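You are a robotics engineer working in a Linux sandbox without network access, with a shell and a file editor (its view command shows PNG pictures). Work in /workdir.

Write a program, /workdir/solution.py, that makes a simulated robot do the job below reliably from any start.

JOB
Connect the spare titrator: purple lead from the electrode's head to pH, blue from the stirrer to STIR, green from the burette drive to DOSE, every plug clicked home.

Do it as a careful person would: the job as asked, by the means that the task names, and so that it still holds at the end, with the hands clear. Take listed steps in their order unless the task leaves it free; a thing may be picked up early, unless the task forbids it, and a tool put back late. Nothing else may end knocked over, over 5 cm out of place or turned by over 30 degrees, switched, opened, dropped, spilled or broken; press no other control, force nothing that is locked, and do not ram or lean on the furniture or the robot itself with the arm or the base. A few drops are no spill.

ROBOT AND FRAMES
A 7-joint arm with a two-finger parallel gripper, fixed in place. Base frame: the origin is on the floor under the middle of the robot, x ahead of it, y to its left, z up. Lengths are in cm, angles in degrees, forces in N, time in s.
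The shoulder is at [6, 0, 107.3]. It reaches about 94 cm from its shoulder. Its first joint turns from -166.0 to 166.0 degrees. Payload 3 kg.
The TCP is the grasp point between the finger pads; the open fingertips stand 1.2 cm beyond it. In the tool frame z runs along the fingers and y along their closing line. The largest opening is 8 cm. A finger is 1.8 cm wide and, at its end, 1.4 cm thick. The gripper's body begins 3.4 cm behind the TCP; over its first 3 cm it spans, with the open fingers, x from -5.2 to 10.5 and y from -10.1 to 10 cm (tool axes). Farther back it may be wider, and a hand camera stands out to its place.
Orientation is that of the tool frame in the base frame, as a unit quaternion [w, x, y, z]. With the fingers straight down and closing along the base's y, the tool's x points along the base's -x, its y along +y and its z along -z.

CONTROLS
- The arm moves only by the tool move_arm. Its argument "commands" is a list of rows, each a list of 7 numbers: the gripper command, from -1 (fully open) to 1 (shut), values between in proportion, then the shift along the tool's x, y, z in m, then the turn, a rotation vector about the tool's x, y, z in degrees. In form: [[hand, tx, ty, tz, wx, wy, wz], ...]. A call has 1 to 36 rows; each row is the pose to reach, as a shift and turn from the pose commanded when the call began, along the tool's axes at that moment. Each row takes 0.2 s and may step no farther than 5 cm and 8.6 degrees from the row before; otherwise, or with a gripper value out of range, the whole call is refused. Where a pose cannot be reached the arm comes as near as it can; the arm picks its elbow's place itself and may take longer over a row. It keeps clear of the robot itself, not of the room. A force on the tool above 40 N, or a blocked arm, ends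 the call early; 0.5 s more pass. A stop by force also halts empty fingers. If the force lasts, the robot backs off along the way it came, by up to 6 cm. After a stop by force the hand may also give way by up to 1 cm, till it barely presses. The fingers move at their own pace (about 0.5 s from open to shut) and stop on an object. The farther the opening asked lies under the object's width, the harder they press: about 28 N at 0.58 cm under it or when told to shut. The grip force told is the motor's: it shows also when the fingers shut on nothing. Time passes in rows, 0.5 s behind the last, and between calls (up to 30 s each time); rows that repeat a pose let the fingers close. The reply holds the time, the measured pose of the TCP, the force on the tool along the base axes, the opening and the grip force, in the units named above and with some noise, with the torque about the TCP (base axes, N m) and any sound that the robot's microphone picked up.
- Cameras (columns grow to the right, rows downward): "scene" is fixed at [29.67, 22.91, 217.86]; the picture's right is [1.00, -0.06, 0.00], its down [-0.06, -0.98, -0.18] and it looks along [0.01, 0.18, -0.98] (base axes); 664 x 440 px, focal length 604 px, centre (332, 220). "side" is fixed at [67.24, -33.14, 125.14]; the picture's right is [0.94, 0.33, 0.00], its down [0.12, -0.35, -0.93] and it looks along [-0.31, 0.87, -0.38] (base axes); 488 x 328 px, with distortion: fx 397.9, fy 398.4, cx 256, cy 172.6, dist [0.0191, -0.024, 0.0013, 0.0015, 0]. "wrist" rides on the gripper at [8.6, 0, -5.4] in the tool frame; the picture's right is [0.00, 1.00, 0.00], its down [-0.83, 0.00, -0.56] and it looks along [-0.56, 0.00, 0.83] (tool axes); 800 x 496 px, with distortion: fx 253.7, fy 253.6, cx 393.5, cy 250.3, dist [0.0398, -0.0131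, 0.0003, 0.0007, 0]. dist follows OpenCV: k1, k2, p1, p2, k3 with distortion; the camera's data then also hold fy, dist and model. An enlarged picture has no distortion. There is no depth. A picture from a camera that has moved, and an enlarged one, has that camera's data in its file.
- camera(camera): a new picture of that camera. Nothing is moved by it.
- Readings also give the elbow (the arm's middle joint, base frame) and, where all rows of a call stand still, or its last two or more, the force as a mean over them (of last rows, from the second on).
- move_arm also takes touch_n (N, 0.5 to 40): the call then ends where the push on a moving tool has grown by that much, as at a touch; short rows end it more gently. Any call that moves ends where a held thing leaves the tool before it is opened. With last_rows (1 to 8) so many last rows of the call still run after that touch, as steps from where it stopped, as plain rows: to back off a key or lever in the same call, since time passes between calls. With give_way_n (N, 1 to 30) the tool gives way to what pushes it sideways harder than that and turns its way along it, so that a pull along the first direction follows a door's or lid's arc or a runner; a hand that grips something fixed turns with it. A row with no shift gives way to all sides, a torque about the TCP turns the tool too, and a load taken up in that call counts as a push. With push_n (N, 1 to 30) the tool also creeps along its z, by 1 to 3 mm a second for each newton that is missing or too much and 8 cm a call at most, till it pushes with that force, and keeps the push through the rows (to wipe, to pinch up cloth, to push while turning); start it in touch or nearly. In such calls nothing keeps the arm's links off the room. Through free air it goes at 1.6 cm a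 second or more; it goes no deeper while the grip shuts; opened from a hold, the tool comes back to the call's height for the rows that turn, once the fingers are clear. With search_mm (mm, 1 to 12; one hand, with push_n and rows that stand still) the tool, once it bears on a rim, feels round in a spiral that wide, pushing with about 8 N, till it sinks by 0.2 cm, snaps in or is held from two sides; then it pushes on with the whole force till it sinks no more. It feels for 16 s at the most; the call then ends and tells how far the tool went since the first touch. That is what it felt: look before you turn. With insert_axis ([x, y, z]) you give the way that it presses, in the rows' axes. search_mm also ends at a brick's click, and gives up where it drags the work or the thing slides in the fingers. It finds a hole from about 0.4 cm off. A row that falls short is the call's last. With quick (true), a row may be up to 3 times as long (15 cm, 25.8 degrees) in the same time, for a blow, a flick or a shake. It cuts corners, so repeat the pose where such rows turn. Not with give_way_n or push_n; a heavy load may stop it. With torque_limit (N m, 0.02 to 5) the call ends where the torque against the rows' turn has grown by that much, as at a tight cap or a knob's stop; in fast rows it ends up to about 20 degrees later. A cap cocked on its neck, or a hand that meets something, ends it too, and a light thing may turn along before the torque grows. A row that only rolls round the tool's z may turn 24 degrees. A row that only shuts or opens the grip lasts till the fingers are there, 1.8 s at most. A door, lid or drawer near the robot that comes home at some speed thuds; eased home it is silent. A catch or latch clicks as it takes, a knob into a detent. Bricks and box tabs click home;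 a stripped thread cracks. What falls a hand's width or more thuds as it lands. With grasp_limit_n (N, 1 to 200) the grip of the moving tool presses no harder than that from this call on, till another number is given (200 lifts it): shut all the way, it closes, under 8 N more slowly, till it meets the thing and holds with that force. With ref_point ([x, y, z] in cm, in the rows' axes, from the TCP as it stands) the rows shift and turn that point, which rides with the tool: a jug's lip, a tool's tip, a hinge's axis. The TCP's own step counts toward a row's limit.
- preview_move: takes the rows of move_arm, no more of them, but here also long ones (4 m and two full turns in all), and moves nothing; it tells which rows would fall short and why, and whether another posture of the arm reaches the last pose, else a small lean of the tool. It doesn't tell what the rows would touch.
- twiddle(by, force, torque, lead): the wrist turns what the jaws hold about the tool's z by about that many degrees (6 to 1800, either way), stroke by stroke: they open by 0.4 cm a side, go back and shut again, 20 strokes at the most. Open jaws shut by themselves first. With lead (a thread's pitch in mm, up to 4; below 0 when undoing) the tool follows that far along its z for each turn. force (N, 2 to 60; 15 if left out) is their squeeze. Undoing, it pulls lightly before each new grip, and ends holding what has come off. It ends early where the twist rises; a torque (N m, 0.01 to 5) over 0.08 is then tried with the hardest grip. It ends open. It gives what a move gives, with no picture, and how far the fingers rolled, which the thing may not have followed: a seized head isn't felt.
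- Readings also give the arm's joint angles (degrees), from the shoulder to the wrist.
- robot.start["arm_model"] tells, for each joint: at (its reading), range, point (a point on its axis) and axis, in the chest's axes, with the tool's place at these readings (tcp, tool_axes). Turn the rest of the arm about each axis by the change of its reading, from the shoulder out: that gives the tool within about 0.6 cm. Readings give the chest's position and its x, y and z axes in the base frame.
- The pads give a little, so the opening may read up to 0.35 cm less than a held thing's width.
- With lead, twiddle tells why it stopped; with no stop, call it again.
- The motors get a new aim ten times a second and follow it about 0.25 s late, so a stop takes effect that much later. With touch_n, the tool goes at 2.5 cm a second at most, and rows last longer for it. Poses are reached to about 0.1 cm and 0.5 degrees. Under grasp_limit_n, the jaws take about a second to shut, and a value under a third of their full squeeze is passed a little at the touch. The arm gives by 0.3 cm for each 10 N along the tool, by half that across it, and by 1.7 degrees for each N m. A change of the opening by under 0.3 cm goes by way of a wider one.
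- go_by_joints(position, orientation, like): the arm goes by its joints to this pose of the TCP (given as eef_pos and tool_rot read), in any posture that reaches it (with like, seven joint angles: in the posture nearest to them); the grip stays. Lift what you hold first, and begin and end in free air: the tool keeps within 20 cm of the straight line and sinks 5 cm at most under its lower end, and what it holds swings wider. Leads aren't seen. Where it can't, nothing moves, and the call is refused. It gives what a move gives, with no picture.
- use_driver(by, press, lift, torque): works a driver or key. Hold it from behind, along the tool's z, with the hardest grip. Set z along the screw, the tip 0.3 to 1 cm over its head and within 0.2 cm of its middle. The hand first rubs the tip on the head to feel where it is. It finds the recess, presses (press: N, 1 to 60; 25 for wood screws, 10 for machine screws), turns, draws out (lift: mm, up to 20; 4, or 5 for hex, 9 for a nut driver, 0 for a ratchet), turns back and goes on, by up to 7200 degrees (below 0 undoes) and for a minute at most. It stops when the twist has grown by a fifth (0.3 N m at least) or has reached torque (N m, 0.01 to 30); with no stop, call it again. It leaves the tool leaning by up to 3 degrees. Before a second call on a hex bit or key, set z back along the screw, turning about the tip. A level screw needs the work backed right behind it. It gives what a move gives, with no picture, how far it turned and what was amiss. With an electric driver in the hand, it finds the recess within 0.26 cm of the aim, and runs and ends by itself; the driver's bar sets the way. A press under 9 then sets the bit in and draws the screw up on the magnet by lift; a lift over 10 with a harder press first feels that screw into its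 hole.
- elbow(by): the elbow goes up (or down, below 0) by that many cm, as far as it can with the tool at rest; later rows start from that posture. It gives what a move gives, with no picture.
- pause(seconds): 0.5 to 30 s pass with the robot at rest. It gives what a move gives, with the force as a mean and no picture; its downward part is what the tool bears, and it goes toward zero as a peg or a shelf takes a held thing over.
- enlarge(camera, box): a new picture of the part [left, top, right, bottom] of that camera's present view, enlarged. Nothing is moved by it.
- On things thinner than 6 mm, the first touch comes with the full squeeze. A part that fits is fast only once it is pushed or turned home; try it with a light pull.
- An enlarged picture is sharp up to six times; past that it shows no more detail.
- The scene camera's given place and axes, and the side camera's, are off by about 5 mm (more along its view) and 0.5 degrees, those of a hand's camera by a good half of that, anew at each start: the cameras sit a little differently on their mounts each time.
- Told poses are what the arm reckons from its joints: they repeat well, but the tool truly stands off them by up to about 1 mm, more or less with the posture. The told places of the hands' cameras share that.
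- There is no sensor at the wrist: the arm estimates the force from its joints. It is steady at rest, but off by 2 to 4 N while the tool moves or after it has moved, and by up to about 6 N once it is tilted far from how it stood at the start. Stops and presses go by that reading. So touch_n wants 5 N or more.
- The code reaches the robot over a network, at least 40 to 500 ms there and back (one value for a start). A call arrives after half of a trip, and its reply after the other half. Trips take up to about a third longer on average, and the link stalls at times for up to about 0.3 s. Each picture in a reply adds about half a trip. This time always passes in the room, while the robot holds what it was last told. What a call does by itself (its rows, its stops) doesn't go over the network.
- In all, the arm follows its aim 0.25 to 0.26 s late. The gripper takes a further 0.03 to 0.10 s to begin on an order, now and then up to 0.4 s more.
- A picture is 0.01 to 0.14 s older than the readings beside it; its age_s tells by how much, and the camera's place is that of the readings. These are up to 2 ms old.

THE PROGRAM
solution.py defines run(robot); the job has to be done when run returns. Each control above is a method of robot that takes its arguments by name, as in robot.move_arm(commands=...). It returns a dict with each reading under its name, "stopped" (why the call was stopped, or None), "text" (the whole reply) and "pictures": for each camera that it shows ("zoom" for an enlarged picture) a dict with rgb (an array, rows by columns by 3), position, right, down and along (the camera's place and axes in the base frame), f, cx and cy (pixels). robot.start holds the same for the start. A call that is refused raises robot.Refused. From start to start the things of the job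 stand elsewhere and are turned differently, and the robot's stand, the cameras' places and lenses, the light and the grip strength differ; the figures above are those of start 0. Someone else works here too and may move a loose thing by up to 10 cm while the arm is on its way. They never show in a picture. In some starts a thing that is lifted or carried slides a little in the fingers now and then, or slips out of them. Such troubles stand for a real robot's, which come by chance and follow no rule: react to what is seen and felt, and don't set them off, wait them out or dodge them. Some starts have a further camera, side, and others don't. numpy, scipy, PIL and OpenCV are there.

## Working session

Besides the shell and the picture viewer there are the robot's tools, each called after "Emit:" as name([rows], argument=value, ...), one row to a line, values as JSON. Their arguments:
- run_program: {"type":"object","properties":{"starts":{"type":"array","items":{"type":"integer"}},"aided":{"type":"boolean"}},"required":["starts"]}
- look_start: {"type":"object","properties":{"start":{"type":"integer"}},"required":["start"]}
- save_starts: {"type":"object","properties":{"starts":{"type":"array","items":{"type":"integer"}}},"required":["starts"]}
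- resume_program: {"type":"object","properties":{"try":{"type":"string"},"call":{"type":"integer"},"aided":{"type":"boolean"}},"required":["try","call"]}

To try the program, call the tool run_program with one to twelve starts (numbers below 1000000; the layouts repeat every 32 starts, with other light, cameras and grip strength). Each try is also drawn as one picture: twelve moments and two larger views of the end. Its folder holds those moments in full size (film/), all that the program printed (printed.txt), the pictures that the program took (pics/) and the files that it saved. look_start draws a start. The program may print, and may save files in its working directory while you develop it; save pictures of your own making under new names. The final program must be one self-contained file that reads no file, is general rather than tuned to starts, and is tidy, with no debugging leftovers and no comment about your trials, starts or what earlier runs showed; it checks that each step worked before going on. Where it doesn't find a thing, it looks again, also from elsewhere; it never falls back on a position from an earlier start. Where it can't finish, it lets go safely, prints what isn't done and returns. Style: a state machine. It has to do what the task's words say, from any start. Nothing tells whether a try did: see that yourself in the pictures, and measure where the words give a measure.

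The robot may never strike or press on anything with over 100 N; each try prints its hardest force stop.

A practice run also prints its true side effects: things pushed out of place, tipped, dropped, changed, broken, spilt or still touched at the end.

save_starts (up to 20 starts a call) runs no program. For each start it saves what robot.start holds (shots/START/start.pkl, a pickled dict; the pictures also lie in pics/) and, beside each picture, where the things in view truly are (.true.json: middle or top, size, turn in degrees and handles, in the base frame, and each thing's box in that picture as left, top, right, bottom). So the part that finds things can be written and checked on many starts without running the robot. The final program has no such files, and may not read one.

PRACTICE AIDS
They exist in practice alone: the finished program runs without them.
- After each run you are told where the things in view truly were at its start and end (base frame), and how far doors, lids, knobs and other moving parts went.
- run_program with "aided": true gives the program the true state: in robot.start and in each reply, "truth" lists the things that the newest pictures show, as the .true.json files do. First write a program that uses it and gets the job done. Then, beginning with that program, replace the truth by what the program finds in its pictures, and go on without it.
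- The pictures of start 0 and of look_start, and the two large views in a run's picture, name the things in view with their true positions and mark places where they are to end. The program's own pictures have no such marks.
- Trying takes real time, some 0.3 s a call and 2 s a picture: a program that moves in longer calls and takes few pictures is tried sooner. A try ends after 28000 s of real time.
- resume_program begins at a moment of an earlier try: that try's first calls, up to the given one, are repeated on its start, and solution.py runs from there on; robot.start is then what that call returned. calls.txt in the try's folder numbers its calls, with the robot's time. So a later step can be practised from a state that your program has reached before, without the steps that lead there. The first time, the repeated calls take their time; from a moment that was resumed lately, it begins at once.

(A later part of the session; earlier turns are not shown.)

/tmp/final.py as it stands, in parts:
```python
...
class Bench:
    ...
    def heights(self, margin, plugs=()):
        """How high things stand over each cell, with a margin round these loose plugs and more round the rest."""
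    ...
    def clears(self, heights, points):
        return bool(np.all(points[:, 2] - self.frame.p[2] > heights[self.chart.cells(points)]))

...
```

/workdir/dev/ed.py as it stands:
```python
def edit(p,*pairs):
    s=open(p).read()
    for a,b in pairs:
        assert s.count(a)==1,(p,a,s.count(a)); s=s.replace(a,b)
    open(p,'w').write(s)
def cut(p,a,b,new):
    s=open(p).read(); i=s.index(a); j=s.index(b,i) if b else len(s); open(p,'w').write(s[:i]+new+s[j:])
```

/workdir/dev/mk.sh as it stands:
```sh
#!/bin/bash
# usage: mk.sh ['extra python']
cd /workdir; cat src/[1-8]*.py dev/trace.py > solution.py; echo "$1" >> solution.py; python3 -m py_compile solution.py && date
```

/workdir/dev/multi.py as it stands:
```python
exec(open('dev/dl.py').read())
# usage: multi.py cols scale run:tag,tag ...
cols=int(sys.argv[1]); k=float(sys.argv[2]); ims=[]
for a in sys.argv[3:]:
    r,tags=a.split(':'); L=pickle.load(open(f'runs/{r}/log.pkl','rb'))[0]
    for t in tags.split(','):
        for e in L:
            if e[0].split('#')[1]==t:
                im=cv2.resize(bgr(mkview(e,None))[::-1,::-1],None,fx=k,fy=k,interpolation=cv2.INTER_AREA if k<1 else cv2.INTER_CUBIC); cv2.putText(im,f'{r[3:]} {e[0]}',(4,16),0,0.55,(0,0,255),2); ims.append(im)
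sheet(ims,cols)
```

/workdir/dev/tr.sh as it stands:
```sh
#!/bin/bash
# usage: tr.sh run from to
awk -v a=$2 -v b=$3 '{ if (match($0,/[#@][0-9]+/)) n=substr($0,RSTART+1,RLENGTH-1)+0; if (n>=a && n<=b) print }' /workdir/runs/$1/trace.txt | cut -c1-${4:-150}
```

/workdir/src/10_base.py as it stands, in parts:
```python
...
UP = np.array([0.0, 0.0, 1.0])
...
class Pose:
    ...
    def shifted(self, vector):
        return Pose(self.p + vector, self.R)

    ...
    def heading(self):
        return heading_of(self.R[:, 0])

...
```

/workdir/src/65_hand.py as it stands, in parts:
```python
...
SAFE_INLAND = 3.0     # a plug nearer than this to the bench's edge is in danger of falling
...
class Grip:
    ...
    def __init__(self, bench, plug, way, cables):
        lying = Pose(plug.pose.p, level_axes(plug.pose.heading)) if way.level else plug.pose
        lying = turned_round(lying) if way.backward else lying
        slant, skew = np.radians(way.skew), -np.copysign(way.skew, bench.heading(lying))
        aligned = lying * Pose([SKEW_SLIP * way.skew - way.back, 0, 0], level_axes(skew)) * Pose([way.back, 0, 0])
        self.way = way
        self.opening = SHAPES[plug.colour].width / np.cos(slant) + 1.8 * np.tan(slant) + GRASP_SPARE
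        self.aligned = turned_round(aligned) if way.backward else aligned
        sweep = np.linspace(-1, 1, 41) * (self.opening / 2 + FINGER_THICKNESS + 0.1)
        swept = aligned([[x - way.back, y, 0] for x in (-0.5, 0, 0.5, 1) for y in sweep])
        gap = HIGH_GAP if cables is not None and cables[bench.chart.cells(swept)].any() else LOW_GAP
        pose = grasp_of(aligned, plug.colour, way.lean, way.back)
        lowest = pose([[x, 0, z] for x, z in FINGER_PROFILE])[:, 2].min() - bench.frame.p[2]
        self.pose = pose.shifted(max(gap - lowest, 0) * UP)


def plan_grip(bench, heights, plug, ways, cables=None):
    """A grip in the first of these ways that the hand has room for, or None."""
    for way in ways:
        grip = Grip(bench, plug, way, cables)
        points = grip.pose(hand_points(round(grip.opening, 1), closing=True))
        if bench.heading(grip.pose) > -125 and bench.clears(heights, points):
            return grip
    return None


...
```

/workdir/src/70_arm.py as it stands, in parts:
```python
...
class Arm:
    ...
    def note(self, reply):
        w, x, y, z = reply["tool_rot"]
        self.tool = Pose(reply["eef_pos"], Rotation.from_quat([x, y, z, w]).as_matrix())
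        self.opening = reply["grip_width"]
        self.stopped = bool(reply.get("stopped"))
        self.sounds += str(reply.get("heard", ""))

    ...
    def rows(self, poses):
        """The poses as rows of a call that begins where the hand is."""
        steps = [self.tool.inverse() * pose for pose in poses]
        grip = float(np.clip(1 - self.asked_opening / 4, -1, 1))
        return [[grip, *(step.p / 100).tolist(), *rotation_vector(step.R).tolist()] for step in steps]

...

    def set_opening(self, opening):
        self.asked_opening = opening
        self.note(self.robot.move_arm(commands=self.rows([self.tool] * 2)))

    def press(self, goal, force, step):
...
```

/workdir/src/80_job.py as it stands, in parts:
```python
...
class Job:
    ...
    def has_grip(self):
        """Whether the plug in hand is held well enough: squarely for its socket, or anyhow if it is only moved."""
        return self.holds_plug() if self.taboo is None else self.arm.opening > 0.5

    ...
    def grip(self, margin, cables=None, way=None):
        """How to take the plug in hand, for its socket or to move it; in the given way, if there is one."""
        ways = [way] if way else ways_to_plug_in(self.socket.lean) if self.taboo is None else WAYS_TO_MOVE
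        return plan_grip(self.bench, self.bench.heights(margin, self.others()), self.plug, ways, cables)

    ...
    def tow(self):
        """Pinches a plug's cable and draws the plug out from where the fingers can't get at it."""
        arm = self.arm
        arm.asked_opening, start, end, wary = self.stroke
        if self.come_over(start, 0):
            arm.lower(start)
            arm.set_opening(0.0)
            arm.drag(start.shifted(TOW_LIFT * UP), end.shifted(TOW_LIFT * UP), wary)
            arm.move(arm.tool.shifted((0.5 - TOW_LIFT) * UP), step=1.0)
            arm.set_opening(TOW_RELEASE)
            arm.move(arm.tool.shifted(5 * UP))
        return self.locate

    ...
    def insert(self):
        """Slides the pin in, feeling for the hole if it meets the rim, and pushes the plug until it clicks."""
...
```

Emit:
run_program(starts=[157,130,131,132,133,134,135,137])

```text
start 157: the program ran to its end; ended at 381 s after 218 calls; force stops 0; side effects: leads greena on the floor; leads greenb on the floor; picture: runs/055_start157/film.png
truly, at the start (base frame, cm): green lead middle [24.7, 37.0, 74.3]; green plug middle [7.6, 51.6, 74.6], turned 49.0 degrees; green plug middle [41.5, 22.2, 74.6], turned -131.0 degrees; blue lead middle [16.4, 52.6, 74.3]; blue plug middle [-1.3, 66.5, 74.7], turned 51.0 degrees; blue plug middle [32.9, 37.5, 74.7], turned -143.0 degrees; purple lead middle [25.9, 46.2, 74.4]; purple plug middle [6.6, 59.2, 74.7], turned 78.0 degrees; purple plug middle [44.1, 30.3, 74.7], turned -125.0 degrees; white flask middle [51.4, 3.6, 74.9], turned -37.0 degrees; green case middle [56.8, 10.1, 74.8], turned -51.0 degrees
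truly, at the end (base frame, cm): green lead middle [37.9, 8.2, 0.3]; green plug middle [54.0, -7.0, 0.6], turned -150.0 degrees; green plug middle [17.9, 17.6, 0.6], turned 81.0 degrees; blue lead middle [20.2, 52.3, 77.1]; blue plug middle [18.0, 65.4, 79.0], turned -46.0 degrees; blue plug middle [33.9, 49.5, 79.0], turned 135.0 degrees; purple lead middle [22.9, 61.1, 84.9]; purple plug middle [22.8, 70.2, 94.5], turned -51.0 degrees; purple plug middle [30.2, 52.9, 78.9], turned -45.0 degrees; green case middle [56.8, 10.1, 74.8], turned -51.0 degrees; tin middle [62.8, 16.1, 74.8], turned -30.0 degrees
truly, parts that move: mailer left inner wall turns from 90 (shut) to 0 (open) degrees: 0 at the start, 0 to 0 on the way, 0 at the end; mailer left wall top turns from 90 (shut) to 0 (open) degrees: 0 at the start, 0 to 0 on the way, 0 at the end
Not done: the green lead isn't home in the burette drive.
Not done: the green lead isn't home in DOSE.
 | pH@15 mvg@25 OK | head@50 loc mea gra lif(thud, thud) layp@60 OK | rrer@88 OK | STIR@109 OK | rive@129 loc | DOSE@139 loc | rive@149 loc | DOSE@159 loc ins che che che che ins | rive@177 loc | DOSE@187 loc | rive@197 loc | DOSE@207 loc ins fin rep cpu 43 MB 426 plugged [1, 1, 1, 1, 0, 0]

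start 130: the program ran to its end; ended at 299 s after 213 calls; force stops 0; side effects: none; picture: runs/055_start130/film.png
truly, at the start (base frame, cm): green lead middle [33.6, 40.7, 74.3]; green plug middle [17.8, 56.7, 74.6], turned 44.0 degrees; green plug middle [49.0, 24.4, 74.6], turned -136.0 degrees; blue lead middle [36.4, 50.7, 74.4]; blue plug middle [24.8, 70.0, 74.7], turned 36.0 degrees; blue plug middle [41.8, 29.3, 74.7], turned -180.0 degrees; purple lead middle [39.6, 45.3, 74.3]; purple plug middle [23.7, 64.0, 74.7], turned 40.0 degrees; purple plug middle [55.0, 26.3, 74.7], turned -141.0 degrees
truly, at the end (base frame, cm): green lead middle [46.2, 35.0, 76.6]; green plug middle [47.9, 49.3, 79.0], turned -45.0 degrees; green plug middle [60.3, 36.9, 79.0], turned -45.0 degrees; blue lead middle [30.4, 56.1, 77.0]; blue plug middle [28.6, 68.9, 79.0], turned 136.0 degrees; blue plug middle [44.5, 53.0, 79.0], turned 135.0 degrees; purple lead middle [33.2, 64.9, 84.7]; purple plug middle [33.4, 73.8, 94.5], turned 23.0 degrees; purple plug middle [40.8, 56.4, 79.0], turned -45.0 degrees; green case middle [67.4, 13.6, 74.8], turned -51.0 degrees; tin middle [73.4, 19.7, 74.8], turned -30.0 degrees
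truly, parts that move: mailer left inner wall turns from 90 (shut) to 0 (open) degrees: 0 at the start, 0 to 0 on the way, 0 at the end; mailer left wall top turns from 90 (shut) to 0 (open) degrees: 0 at the start, 0 to 0 on the way, 0 at the end; mailer left outer wall turns from 90 (shut) to 0 (open) degrees: 0 at the start, 0 to 0 on the way, 0 at the end; mailer left front ear turns from 90 (shut) to 0 (open) degrees: -0 at the start, -0 to -0 on the way, -0 at the end; mailer left back ear turns from 90 (shut) to 0 (open) degrees: 0 at the start, 0 to 0 on the way, 0 at the end
 | pH@15 mvb@25 mvg@40 OK | head@66 OK | rrer@89 rakb@91 rakb@98 OK | STIR@123 mvb@133 OK | rive@158 OK | DOSE@179 OK END cpu 26 MB 426 plugged [1, 1, 1, 1, 1, 1]

start 131: the program ran to its end; ended at 289 s after 206 calls; force stops 0; side effects: none; picture: runs/055_start131/film.png
truly, at the start (base frame, cm): green lead middle [39.7, 43.3, 74.3]; green plug middle [23.0, 58.3, 74.6], turned 48.0 degrees; green plug middle [56.2, 28.1, 74.6], turned -132.0 degrees; blue lead middle [43.6, 52.5, 74.6]; blue plug middle [25.7, 66.5, 74.7], turned -126.0 degrees; blue plug middle [62.6, 40.1, 74.7], turned 58.0 degrees; purple lead middle [50.6, 45.4, 74.5]; purple plug middle [35.0, 64.2, 74.7], turned -136.0 degrees; purple plug middle [67.9, 28.6, 74.7], turned 55.0 degrees
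truly, at the end (base frame, cm): green lead middle [53.3, 35.0, 76.4]; green plug middle [55.0, 49.3, 78.9], turned -45.0 degrees; green plug middle [67.4, 36.9, 79.0], turned -45.0 degrees; blue lead middle [36.3, 53.7, 76.2]; blue plug middle [35.7, 68.9, 79.0], turned 135.0 degrees; blue plug middle [51.6, 53.0, 79.0], turned 136.0 degrees; purple lead middle [40.6, 64.5, 85.4]; purple plug middle [40.5, 73.7, 94.5], turned 69.0 degrees; purple plug middle [47.9, 56.4, 79.0], turned -45.0 degrees; green case middle [74.5, 13.7, 74.8], turned -51.0 degrees; tin middle [80.5, 19.7, 74.8], turned -30.0 degrees
truly, parts that move: mailer left inner wall turns from 90 (shut) to 0 (open) degrees: 0 at the start, 0 to 0 on the way, 0 at the end; mailer left wall top turns from 90 (shut) to 0 (open) degrees: 0 at the start, 0 to 0 on the way, 0 at the end; mailer left outer wall turns from 90 (shut) to 0 (open) degrees: 0 at the start, 0 to 0 on the way, 0 at the end; mailer left back ear turns from 90 (shut) to 0 (open) degrees: 0 at the start, 0 to 0 on the way, 0 at the end; mailer left front ear turns from 90 (shut) to 0 (open) degrees: -0 at the start, -0 to -0 on the way, -0 at the end
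 | pH@15 rakp@17 OK | head@43 mvp@53 OK | rrer@81 mvb@91 OK | STIR@117 mvb@127 OK | rive@152 OK | DOSE@173 OK END cpu 24 MB 426 plugged [1, 1, 1, 1, 1, 1]

start 132: the program ran to its end; ended at 331 s after 210 calls; force stops 0; side effects: none; picture: runs/055_start132/film.png
truly, at the start (base frame, cm): green lead middle [38.4, 34.0, 74.3]; green plug middle [21.8, 49.1, 74.6], turned 47.0 degrees; green plug middle [54.7, 18.5, 74.6], turned -133.0 degrees; blue lead middle [32.6, 52.3, 74.3]; blue plug middle [19.3, 70.6, 74.7], turned 35.0 degrees; blue plug middle [45.7, 33.7, 74.7], turned -145.0 degrees; purple lead middle [42.9, 41.1, 74.3]; purple plug middle [27.1, 59.7, 74.7], turned 40.0 degrees; purple plug middle [58.4, 22.1, 74.7], turned -140.0 degrees
truly, at the end (base frame, cm): green lead middle [44.7, 31.3, 76.3]; green plug middle [47.9, 42.2, 78.9], turned -45.0 degrees; green plug middle [60.3, 29.9, 79.0], turned -45.0 degrees; blue lead middle [31.3, 45.2, 76.3]; blue plug middle [28.6, 61.9, 79.0], turned -45.0 degrees; blue plug middle [44.5, 46.0, 79.0], turned -45.0 degrees; purple lead middle [33.4, 57.9, 85.5]; purple plug middle [33.4, 66.7, 94.5], turned 18.0 degrees; purple plug middle [40.8, 49.3, 78.9], turned -45.0 degrees; green case middle [67.4, 6.6, 74.8], turned -51.0 degrees; tin middle [73.4, 12.6, 74.8], turned -30.0 degrees
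truly, parts that move: mailer left inner wall turns from 90 (shut) to 0 (open) degrees: 0 at the start, 0 to 0 on the way, 0 at the end; mailer left wall top turns from 90 (shut) to 0 (open) degrees: 0 at the start, 0 to 0 on the way, 0 at the end; mailer left outer wall turns from 90 (shut) to 0 (open) degrees: 0 at the start, 0 to 0 on the way, 0 at the end; mailer left back ear turns from 90 (shut) to 0 (open) degrees: 0 at the start, 0 to 0 on the way, 0 at the end; mailer left front ear turns from 90 (shut) to 0 (open) degrees: -0 at the start, -0 to -0 on the way, -0 at the end
 | pH@15 mvp@25(#28 touch) loc mea gra(#35 short;JOINTS) lif car aim INS rel che | head@54 mvp@65 OK | rrer@93 rakb@95 mvb@110 OK | STIR@135 OK | rive@156 OK | DOSE@177 OK END cpu 24 MB 426 plugged [1, 1, 1, 1, 1, 1]

start 133: the program ran to its end; ended at 349 s after 192 calls; force stops 0; side effects: none; picture: runs/055_start133/film.png
truly, at the start (base frame, cm): green lead middle [36.6, 28.1, 74.3]; green plug middle [20.1, 43.3, 74.7], turned 47.0 degrees; green plug middle [52.9, 12.7, 74.6], turned -133.0 degrees; blue lead middle [26.9, 37.2, 74.3]; blue plug middle [13.0, 55.2, 74.7], turned 37.0 degrees; blue plug middle [40.4, 19.0, 74.7], turned -143.0 degrees; purple lead middle [33.4, 46.5, 74.3]; purple plug middle [16.4, 64.1, 74.7], turned 43.0 degrees; purple plug middle [50.1, 28.6, 74.7], turned -137.0 degrees
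truly, at the end (base frame, cm): green lead middle [41.2, 27.7, 76.3]; green plug middle [44.4, 38.7, 79.0], turned -45.0 degrees; green plug middle [56.8, 26.3, 79.0], turned -45.0 degrees; blue lead middle [27.9, 41.6, 76.3]; blue plug middle [25.1, 58.3, 79.0], turned -44.0 degrees; blue plug middle [41.0, 42.4, 79.0], turned -45.0 degrees; purple lead middle [30.0, 53.6, 86.4]; purple plug middle [29.9, 63.2, 94.5], turned -146.0 degrees; purple plug middle [37.3, 45.8, 79.0], turned -45.0 degrees; green case middle [63.9, 3.1, 74.8], turned -51.0 degrees; tin middle [69.9, 9.1, 74.8], turned -30.0 degrees
truly, parts that move: mailer left inner wall turns from 90 (shut) to 0 (open) degrees: 0 at the start, 0 to 0 on the way, 0 at the end; mailer left wall top turns from 90 (shut) to 0 (open) degrees: 0 at the start, 0 to 0 on the way, 0 at the end; mailer left outer wall turns from 90 (shut) to 0 (open) degrees: 0 at the start, 0 to 0 on the way, 0 at the end; mailer left front ear turns from 90 (shut) to 0 (open) degrees: -0 at the start, -0 to -0 on the way, -0 at the end; mailer left back ear turns from 90 (shut) to 0 (open) degrees: 0 at the start, 0 to 0 on the way, 0 at the end
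 | pH@15 rakp@17 mvp@32 OK | head@58 mvp@68 OK | rrer@96 OK | STIR@116 OK | rive@137 OK | DOSE@158 OK END cpu 24 MB 426 plugged [1, 1, 1, 1, 1, 1]

start 134: the program ran to its end; ended at 254 s after 184 calls; force stops 0; side effects: none; picture: runs/055_start134/film.png
truly, at the start (base frame, cm): green lead middle [41.4, 43.3, 74.3]; green plug middle [25.2, 58.9, 74.6], turned 46.0 degrees; green plug middle [57.3, 27.5, 74.6], turned -134.0 degrees; blue lead middle [36.3, 54.9, 74.3]; blue plug middle [18.8, 69.3, 74.7], turned 50.0 degrees; blue plug middle [53.6, 40.1, 74.7], turned -130.0 degrees; purple lead middle [49.3, 46.8, 74.3]; purple plug middle [31.4, 63.5, 74.7], turned 46.0 degrees; purple plug middle [66.9, 29.8, 74.7], turned -134.0 degrees
truly, at the end (base frame, cm): green lead middle [51.9, 38.1, 76.3]; green plug middle [55.0, 49.3, 79.0], turned -45.0 degrees; green plug middle [67.4, 36.9, 79.0], turned -45.0 degrees; blue lead middle [38.7, 52.2, 76.4]; blue plug middle [35.7, 68.9, 79.0], turned -45.0 degrees; blue plug middle [51.6, 53.0, 79.0], turned -45.0 degrees; purple lead middle [40.8, 66.0, 85.8]; purple plug middle [40.5, 73.7, 94.5], turned -58.0 degrees; purple plug middle [47.9, 56.4, 79.0], turned -45.0 degrees; green case middle [74.5, 13.6, 74.8], turned -51.0 degrees; tin middle [80.5, 19.7, 74.8], turned -30.0 degrees
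truly, parts that move: mailer left inner wall turns from 90 (shut) to 0 (open) degrees: 0 at the start, 0 to 0 on the way, 0 at the end; mailer left wall top turns from 90 (shut) to 0 (open) degrees: 0 at the start, 0 to 0 on the way, 0 at the end; mailer left outer wall turns from 90 (shut) to 0 (open) degrees: 0 at the start, 0 to 0 on the way, 0 at the end; mailer left back ear turns from 90 (shut) to 0 (open) degrees: 0 at the start, 0 to 0 on the way, 0 at the end; mailer left front ear turns from 90 (shut) to 0 (open) degrees: -0 at the start, -0 to -0 on the way, -0 at the end
 | pH@15 mvp@25 OK | head@51 mvp@61 OK | rrer@89 OK | STIR@109 OK | rive@130 OK | DOSE@151 OK END cpu 21 MB 426 plugged [1, 1, 1, 1, 1, 1]

start 135: the program ran to its end; ended at 300 s after 199 calls; force stops 0; side effects: none; picture: runs/055_start135/film.png
truly, at the start (base frame, cm): green lead middle [43.7, 39.0, 74.3]; green plug middle [27.2, 54.3, 74.6], turned 47.0 degrees; green plug middle [59.8, 23.4, 74.6], turned -133.0 degrees; blue lead middle [42.1, 59.6, 74.3]; blue plug middle [25.0, 74.3, 74.7], turned 52.0 degrees; blue plug middle [59.8, 45.8, 74.7], turned -127.0 degrees; purple lead middle [51.4, 50.1, 74.4]; purple plug middle [29.8, 59.2, 74.7], turned 84.0 degrees; purple plug middle [69.4, 33.9, 74.7], turned -134.0 degrees
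truly, at the end (base frame, cm): green lead middle [53.3, 35.0, 76.4]; green plug middle [55.0, 49.3, 78.9], turned -45.0 degrees; green plug middle [67.3, 37.0, 79.0], turned -45.0 degrees; blue lead middle [36.2, 53.8, 76.2]; blue plug middle [35.7, 69.0, 79.0], turned 134.0 degrees; blue plug middle [51.6, 53.0, 78.9], turned 136.0 degrees; purple lead middle [40.9, 65.8, 86.0]; purple plug middle [40.5, 73.8, 94.5], turned -89.0 degrees; purple plug middle [47.9, 56.4, 78.9], turned -45.0 degrees; green case middle [74.5, 13.7, 74.8], turned -51.0 degrees; tin middle [80.5, 19.7, 74.8], turned -30.0 degrees
truly, parts that move: mailer left inner wall turns from 90 (shut) to 0 (open) degrees: 0 at the start, 0 to 0 on the way, 0 at the end; mailer left wall top turns from 90 (shut) to 0 (open) degrees: 0 at the start, 0 to 0 on the way, 0 at the end; mailer left outer wall turns from 90 (shut) to 0 (open) degrees: 0 at the start, 0 to 0 on the way, 0 at the end; mailer left back ear turns from 90 (shut) to 0 (open) degrees: 0 at the start, 0 to 0 on the way, 0 at the end; mailer left front ear turns from 90 (shut) to 0 (open) degrees: -0 at the start, -0 to -0 on the way, -0 at the end
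 | pH@15 rakp@17 rakp@24 mvp@39 OK | head@65 OK | rrer@88 mvb@98 OK | STIR@124 OK | rive@144 OK | DOSE@165 OK END cpu 22 MB 426 plugged [1, 1, 1, 1, 1, 1]

start 137: the program ran to its end; ended at 333 s after 220 calls; force stops 0; side effects: none; picture: runs/055_start137/film.png
truly, at the start (base frame, cm): green lead middle [43.1, 52.2, 74.3]; green plug middle [26.5, 67.3, 74.6], turned 45.0 degrees; green plug middle [59.9, 37.4, 74.6], turned -133.0 degrees; blue lead middle [46.3, 42.3, 74.3]; blue plug middle [26.8, 54.0, 74.7], turned 54.0 degrees; blue plug middle [65.5, 30.1, 74.7], turned -123.0 degrees; purple lead middle [45.0, 41.8, 74.4]; purple plug middle [30.1, 61.0, 74.7], turned 44.0 degrees; purple plug middle [60.4, 22.9, 74.7], turned -133.0 degrees
truly, at the end (base frame, cm): green lead middle [48.3, 34.8, 76.3]; green plug middle [51.5, 45.8, 79.0], turned -45.0 degrees; green plug middle [63.8, 33.4, 79.0], turned -45.0 degrees; blue lead middle [35.0, 48.7, 76.3]; blue plug middle [32.2, 65.4, 79.0], turned -45.0 degrees; blue plug middle [48.1, 49.5, 79.0], turned -45.0 degrees; purple lead middle [36.4, 62.4, 85.1]; purple plug middle [37.0, 70.2, 94.5], turned 48.0 degrees; purple plug middle [44.4, 52.9, 78.9], turned -46.0 degrees; green case middle [70.9, 10.1, 74.8], turned -51.0 degrees; tin middle [76.9, 16.1, 74.8], turned -30.0 degrees
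truly, parts that move: mailer left inner wall turns from 90 (shut) to 0 (open) degrees: 0 at the start, 0 to 0 on the way, 0 at the end; mailer left wall top turns from 90 (shut) to 0 (open) degrees: 0 at the start, 0 to 0 on the way, 0 at the end; mailer left outer wall turns from 90 (shut) to 0 (open) degrees: 0 at the start, 0 to 0 on the way, 0 at the end; mailer left back ear turns from 90 (shut) to 0 (open) degrees: 0 at the start, 0 to 0 on the way, 0 at the end; mailer left front ear turns from 90 (shut) to 0 (open) degrees: -0 at the start, -0 to -0 on the way, -0 at the end
 | pH@15 OK | head@35 mvp@45 OK | rrer@73 OK | STIR@94 mvb@104 OK | rive@129 rakg@131 OK | DOSE@157 mvg@167 loc mea gra lif car(#183 the held thing left the tool; the commanded pose is now the me;thud) OK END cpu 25 MB 426 plugged [1, 1, 1, 1, 1, 1]
```

```bash
cd /workdir && dev/tr.sh 055_start157 15 31 110 | grep -v "^   #2[0-2]"; dev/tr.sh 055_start157 50 62 110; python3 -W ignore dev/multi.py 2 0.9 055_start157:17,32,52,54,56,67
```

```text
choose @15  
locate @15 pH 
   #16 t25 move 7 u0.22 v10.03 z27.03 h0 F [-1, 0, 0] w 8.01 [59, -6, 4, 135, 0, 51, 18]   
measure @17 pH green u21.70 v18.55 z0.65 h95
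   #18 t30 move 13 u20.21 v18.31 z19.60 h95 F [-1, 0, 0] w 2.35 [72, 5, 15, 136, 4, 37, -56]   
     fit_lying_plug u21.78 v18.58 z0.64 h94 dip 0.1 seen 0.98
grasp @19 pH 
     fit_lying_plug u21.83 v18.58 z0.52 h94 dip 0.5 seen 0.96
   #23 t37 move 7 u20.16 v18.47 z1.48 h94 F [0, 0, 0] w 2.35 [74, 31, 13, 135, 9, 8, -62]   
   #24 t38 move 2 u20.16 v18.48 z1.48 h94 F [0, 0, 0] w 1.62 [74, 31, 13, 135, 9, 8, -62]   
lift @24 pH 
   #25 t40 move 2 u20.14 v18.44 z3.44 h94 F [0, 0, 0] w 1.62 [74, 28, 13, 136, 9, 11, -62]   
lay_down @25 pH 
     plan_spot green u21.83 v18.58 z0.52 h94 -> u21.84 v16.48 z0.65 h90
   #26 t41 move 2 u20.16 v16.51 z3.62 h90 F [-2, 1, 0] w 1.62 [75, 29, 11, 134, 12, 12, -62]   
   #27 t42 move 1 u20.20 v16.52 z2.97 h90 F [-2, 1, 1] w 1.62 [76, 30, 10, 133, 11, 11, -61]   
   #28 t44 move 7 u20.15 v16.53 z1.69 h89 F [-1, -1, 2] w 1.62 [76, 32, 10, 133, 11, 10, -61]   
   #29 t46 move 2 u20.15 v16.53 z1.70 h89 F [-1, -1, 2] w 3.22 [76, 32, 10, 133, 11, 10, -61]   
   #30 t48 move 4 u20.10 v16.47 z6.68 h89 F [0, -2, 0] w 3.22 [75, 24, 11, 135, 10, 15, -60]   
locate @30 pH 
   #31 t52 move 16 u14.06 v9.87 z27.02 h-0 F [-2, 0, 0] w 3.22 [67, 4, 10, 123, -1, 53, 33]   
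choose @50 pH 
locate @50 the electrode's head 
   #51 t90 move 2 u-3.94 v9.97 z26.87 h0 F [-1, 0, -1] w 2.77 [93, -10, -34, 137, -7, 51, 19]   
measure @52 the electrode's head purple u24.91 v15.27 z0.65 h100
   #53 t96 move 15 u23.42 v14.79 z19.73 h100 F [1, -1, 1] w 1.88 [109, 13, -22, 125, 14, 41, -67]   
     fit_lying_plug u25.02 v15.37 z0.65 h102 dip 0.1 seen 0.62
grasp @54 the electrode's head 
   #55 t98 move 4 u23.30 v16.07 z4.35 h71 F [-1, -1, 0] w 3.19 [105, 30, -12, 128, 39, 16, -59]   
     fit_lying_plug u25.04 v15.31 z0.61 h99 dip -0.0 seen 0.64
   #57 t101 move 1 u23.44 v15.13 z2.84 h69 F [-1, 1, -1] w 3.19 [105, 34, -13, 126, 42, 16, -60]   
   #58 t103 move 7 u23.30 v14.93 z1.73 h69 F [-1, 0, 0] w 3.19 [104, 35, -12, 125, 43, 15, -60]   
   #59 t105 move 2 u23.30 v14.93 z1.78 h69 F [-2, 1, 1] w 1.26 [104, 35, -12, 125, 43, 15, -60]   
lift @59 the electrode's head 
   #60 t106 move 2 u23.26 v14.98 z3.73 h69 F [-1, -2, -2] w 1.26 [105, 32, -14, 126, 40, 17, -58] thud, thud  
lay_down @60 the electrode's head 
     plan_spot purple u25.04 v15.31 z0.61 h99 -> u27.06 v16.07 z0.65 h90
   #61 t108 move 4 u24.99 v15.92 z3.77 h90 F [0, -1, 0] w 1.26 [100, 32, -9, 125, 35, 19, -74]   
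   #62 t109 move 1 u24.98 v16.03 z3.18 h90 F [0, 0, 0] w 1.26 [99, 33, -7, 124, 36, 19, -75]   
```

View /workdir/view/a.png

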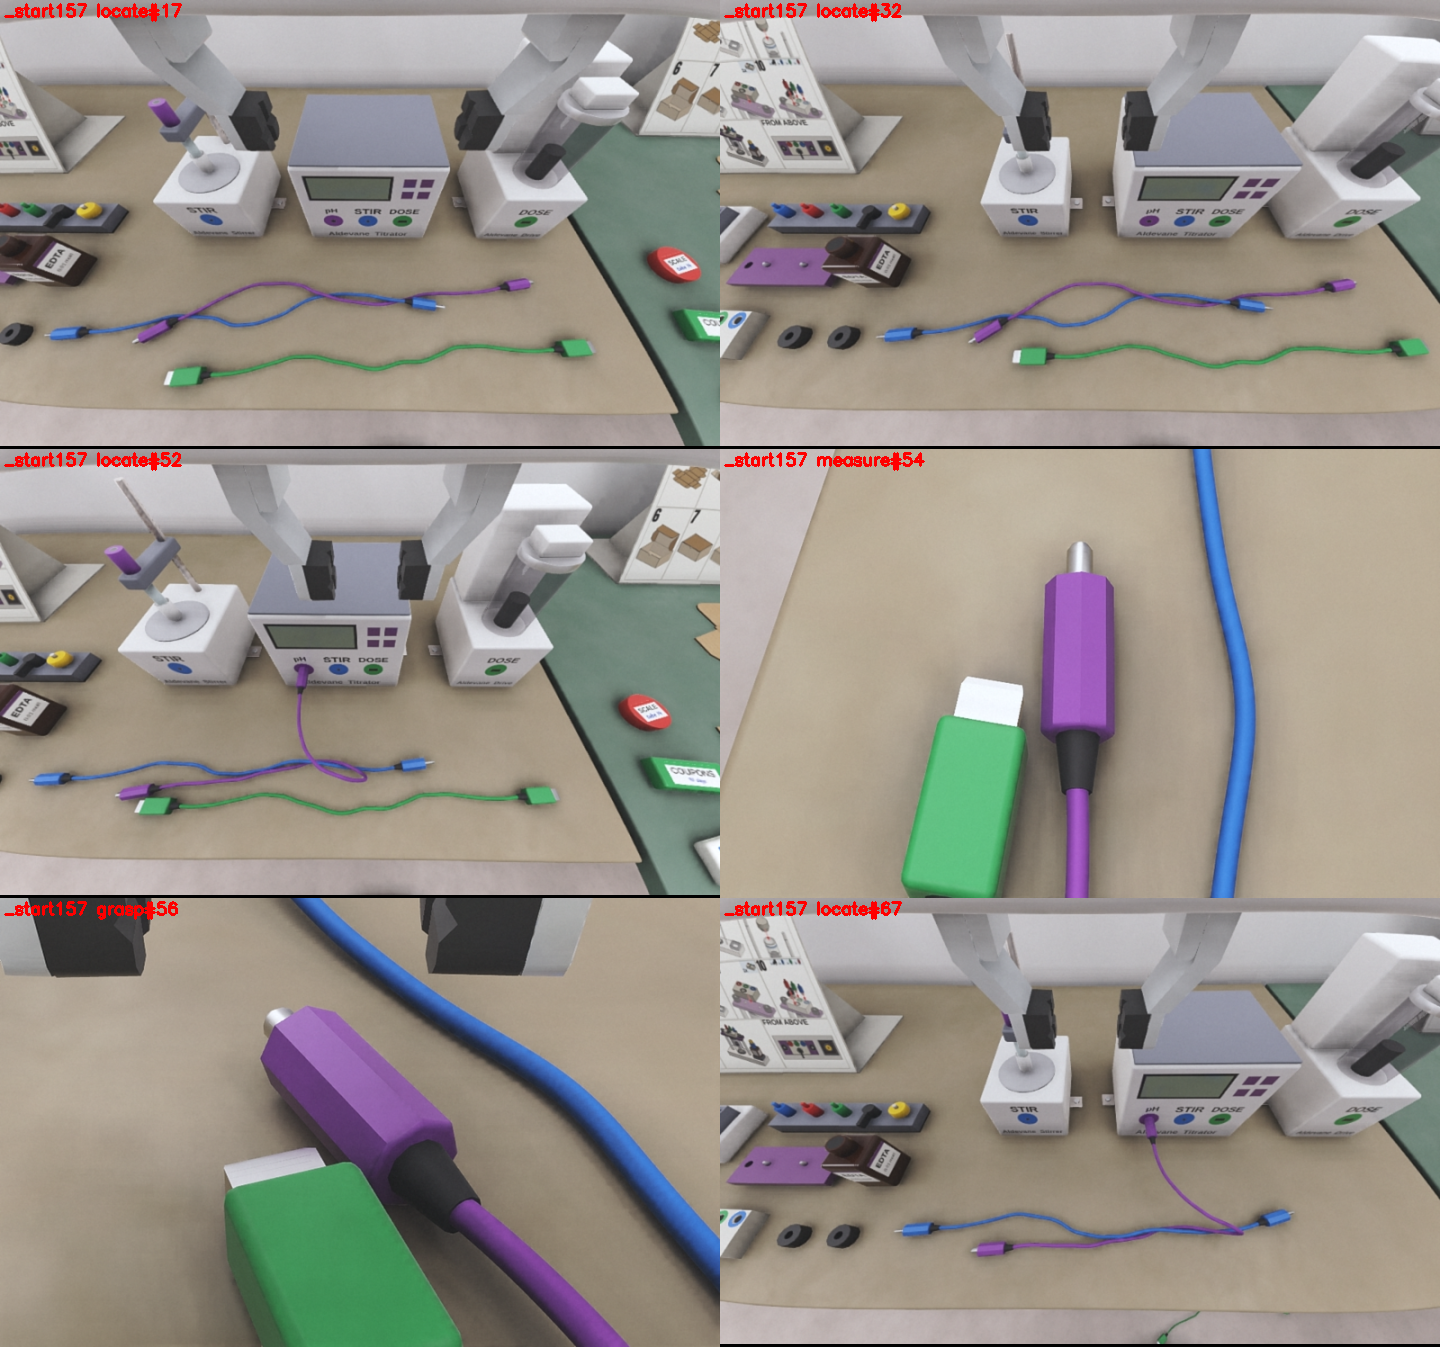

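```bash
cd /workdir && dev/mk.sh "RESUME=('055_start157',52); MAXSTEPS=3
_so=Arm.set_opening
def so(s,o):
    if o==0:
        s.asked_opening=0; s.note(s.robot.move_arm(commands=s.rows([s.tool]*2),grasp_limit_n=4)); print(s.opening)
        s.note(s.robot.move_arm(commands=s.rows([s.tool]*2),grasp_limit_n=200)); print(s.opening)
    else: _so(s,o)
Arm.set_opening=so"
```

```text
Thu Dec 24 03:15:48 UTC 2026
```

Emit:
resume_program(try="055_start157", call=52)

```text
start 157: the program ran to its end; ended at 108 s after 9 calls; force stops 0; side effects: leads purplea is still touched; picture: runs/056_start157/film.png
truly, at the start (base frame, cm): green lead middle [24.7, 37.0, 74.3]; green plug middle [7.6, 51.6, 74.6], turned 49.0 degrees; green plug middle [41.5, 22.2, 74.6], turned -131.0 degrees; blue lead middle [16.4, 52.6, 74.3]; blue plug middle [-1.3, 66.5, 74.7], turned 51.0 degrees; blue plug middle [32.9, 37.5, 74.7], turned -143.0 degrees; purple lead middle [25.9, 46.2, 74.4]; purple plug middle [6.6, 59.2, 74.7], turned 78.0 degrees; purple plug middle [44.1, 30.3, 74.7], turned -125.0 degrees; white flask middle [51.4, 3.6, 74.9], turned -37.0 degrees; green case middle [56.8, 10.1, 74.8], turned -51.0 degrees
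truly, at the end (base frame, cm): green lead middle [24.9, 37.3, 74.3]; green plug middle [8.1, 52.3, 74.6], turned 47.0 degrees; green plug middle [41.5, 22.2, 74.6], turned -131.0 degrees; blue lead middle [17.0, 50.1, 74.4]; blue plug middle [0.4, 65.4, 74.7], turned 49.0 degrees; blue plug middle [33.7, 34.7, 74.7], turned -127.0 degrees; purple lead middle [21.7, 45.3, 76.8]; purple plug middle [7.7, 56.3, 76.7], turned -155.0 degrees; purple plug middle [30.2, 52.9, 78.9], turned -45.0 degrees; head thumb nut middle [-6.2, 70.9, 74.8], turned -45.0 degrees; square titrant bottle middle [0.6, 76.2, 78.4], turned -45.0 degrees; head thumb nut middle [-10.4, 75.2, 74.8], turned -45.0 degrees; vent filter middle [6.3, 82.9, 76.8], turned -45.0 degrees; valve lever middle [2.4, 85.3, 76.3], turned -45.0 degrees; head plate middle [-8.4, 85.6, 75.8], turned -45.0 degrees; head plate rest middle [-8.4, 85.6, 74.5], turned -45.0 degrees
truly, parts that move: mailer left inner wall turns from 90 (shut) to 0 (open) degrees: 0 at the start, 0 to 0 on the way, 0 at the end; mailer left wall top turns from 90 (shut) to 0 (open) degrees: 0 at the start, 0 to 0 on the way, 0 at the end
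1.34
1.26
mea gra lif cpu 1 MB 169 plugged [1, 0, 0, 0, 0, 0]
```

```bash
cd /workdir && python3 - <<'E'
import sys; sys.path.insert(0,'dev')
from ed import *
edit('src/70_arm.py',
('''    def set_opening(self, opening):
        self.asked_opening = opening
        self.note(self.robot.move_arm(commands=self.rows([self.tool] * 2)))
''','''    def set_opening(self, opening, **options):
        self.asked_opening = opening
        self.note(self.robot.move_arm(commands=self.rows([self.tool] * 2), **options))

    def shut_gently(self):
        """Shuts the fingers slowly, so that a plug which they turn doesn't flick its cable; then squeezes."""
        self.set_opening(0.0, grasp_limit_n=4)
        self.set_opening(0.0, grasp_limit_n=200)
'''))
edit('src/80_job.py',
('''        arm.set_opening(0.0)
        if not self.has_grip():
            return self.fumble
        crosswise''','''        if grip.way.skew:
            arm.shut_gently()
        else:
            arm.set_opening(0.0)
        if not self.has_grip():
            return self.fumble
        crosswise'''))
edit('src/65_hand.py',
('''        self.pose = pose.shifted(max(gap - lowest, 0) * UP)
''','''        self.pose = pose.shifted(max(gap - lowest, 0) * UP)

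    def shoves_off(self, bench, heights):
        """Whether the plug's tail, as it is turned, would strike something that lies near the bench's edge."""
        cells = bench.chart.cells(self.aligned([[-back, 0, 0] for back in np.arange(3, 7.1, 0.5)]))
        return self.way.skew > 0 and np.any((heights[cells] > 0) & (bench.inland[cells] < 2 * SAFE_INLAND))
'''),
('''        if bench.heading(grip.pose) > -125 and bench.clears(heights, points):
''','''        if bench.heading(grip.pose) > -125 and bench.clears(heights, points) and not grip.shoves_off(bench, heights):
'''))
E
dev/mk.sh "RESUME=('055_start157',50); STOP=lambda j,n: j.bench.sockets[1].plugged and n=='locate'"
```

```text
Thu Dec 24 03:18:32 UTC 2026
```

Emit:
resume_program(try="055_start157", call=50)

```text
start 157: the program ran to its end; ended at 160 s after 38 calls; force stops 0; side effects: none; picture: runs/057_start157/film.png
truly, at the start (base frame, cm): green lead middle [24.7, 37.0, 74.3]; green plug middle [7.6, 51.6, 74.6], turned 49.0 degrees; green plug middle [41.5, 22.2, 74.6], turned -131.0 degrees; blue lead middle [16.4, 52.6, 74.3]; blue plug middle [-1.3, 66.5, 74.7], turned 51.0 degrees; blue plug middle [32.9, 37.5, 74.7], turned -143.0 degrees; purple lead middle [25.9, 46.2, 74.4]; purple plug middle [6.6, 59.2, 74.7], turned 78.0 degrees; purple plug middle [44.1, 30.3, 74.7], turned -125.0 degrees; white flask middle [51.4, 3.6, 74.9], turned -37.0 degrees; green case middle [56.8, 10.1, 74.8], turned -51.0 degrees
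truly, at the end (base frame, cm): green lead middle [25.0, 37.4, 74.3]; green plug middle [8.9, 53.0, 74.6], turned 45.0 degrees; green plug middle [41.5, 22.2, 74.6], turned -131.0 degrees; blue lead middle [16.0, 52.7, 76.8]; blue plug middle [-0.7, 66.4, 74.7], turned 61.0 degrees; blue plug middle [26.9, 34.8, 75.2], turned 117.0 degrees; purple lead middle [22.2, 59.6, 85.7]; purple plug middle [22.8, 70.2, 94.5], turned -28.0 degrees; purple plug middle [30.2, 52.9, 78.9], turned -45.0 degrees; square titrant bottle middle [0.6, 76.2, 78.4], turned -45.0 degrees; head thumb nut middle [-6.2, 70.9, 74.8], turned -45.0 degrees; vent filter middle [6.3, 82.9, 76.8], turned -45.0 degrees; valve lever middle [2.4, 85.3, 76.3], turned -45.0 degrees; head thumb nut middle [-10.4, 75.2, 74.8], turned -45.0 degrees; green hose union middle [0.1, 89.2, 77.0], turned -45.0 degrees; union holder middle [0.1, 89.2, 75.1], turned -45.0 degrees
truly, parts that move: mailer left inner wall turns from 90 (shut) to 0 (open) degrees: 0 at the start, 0 to 0 on the way, 0 at the end; mailer left wall top turns from 90 (shut) to 0 (open) degrees: 0 at the start, 0 to 0 on the way, 0 at the end
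| head@50 mvp@60 OK | rrer@88 cpu 5 MB 202 plugged [1, 1, 0, 0, 0, 0]
```

```bash
cd /workdir && rm -rf old/src_057 && cp -r src old/src_057 && dev/mk.sh
```

```text
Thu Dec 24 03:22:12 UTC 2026
```

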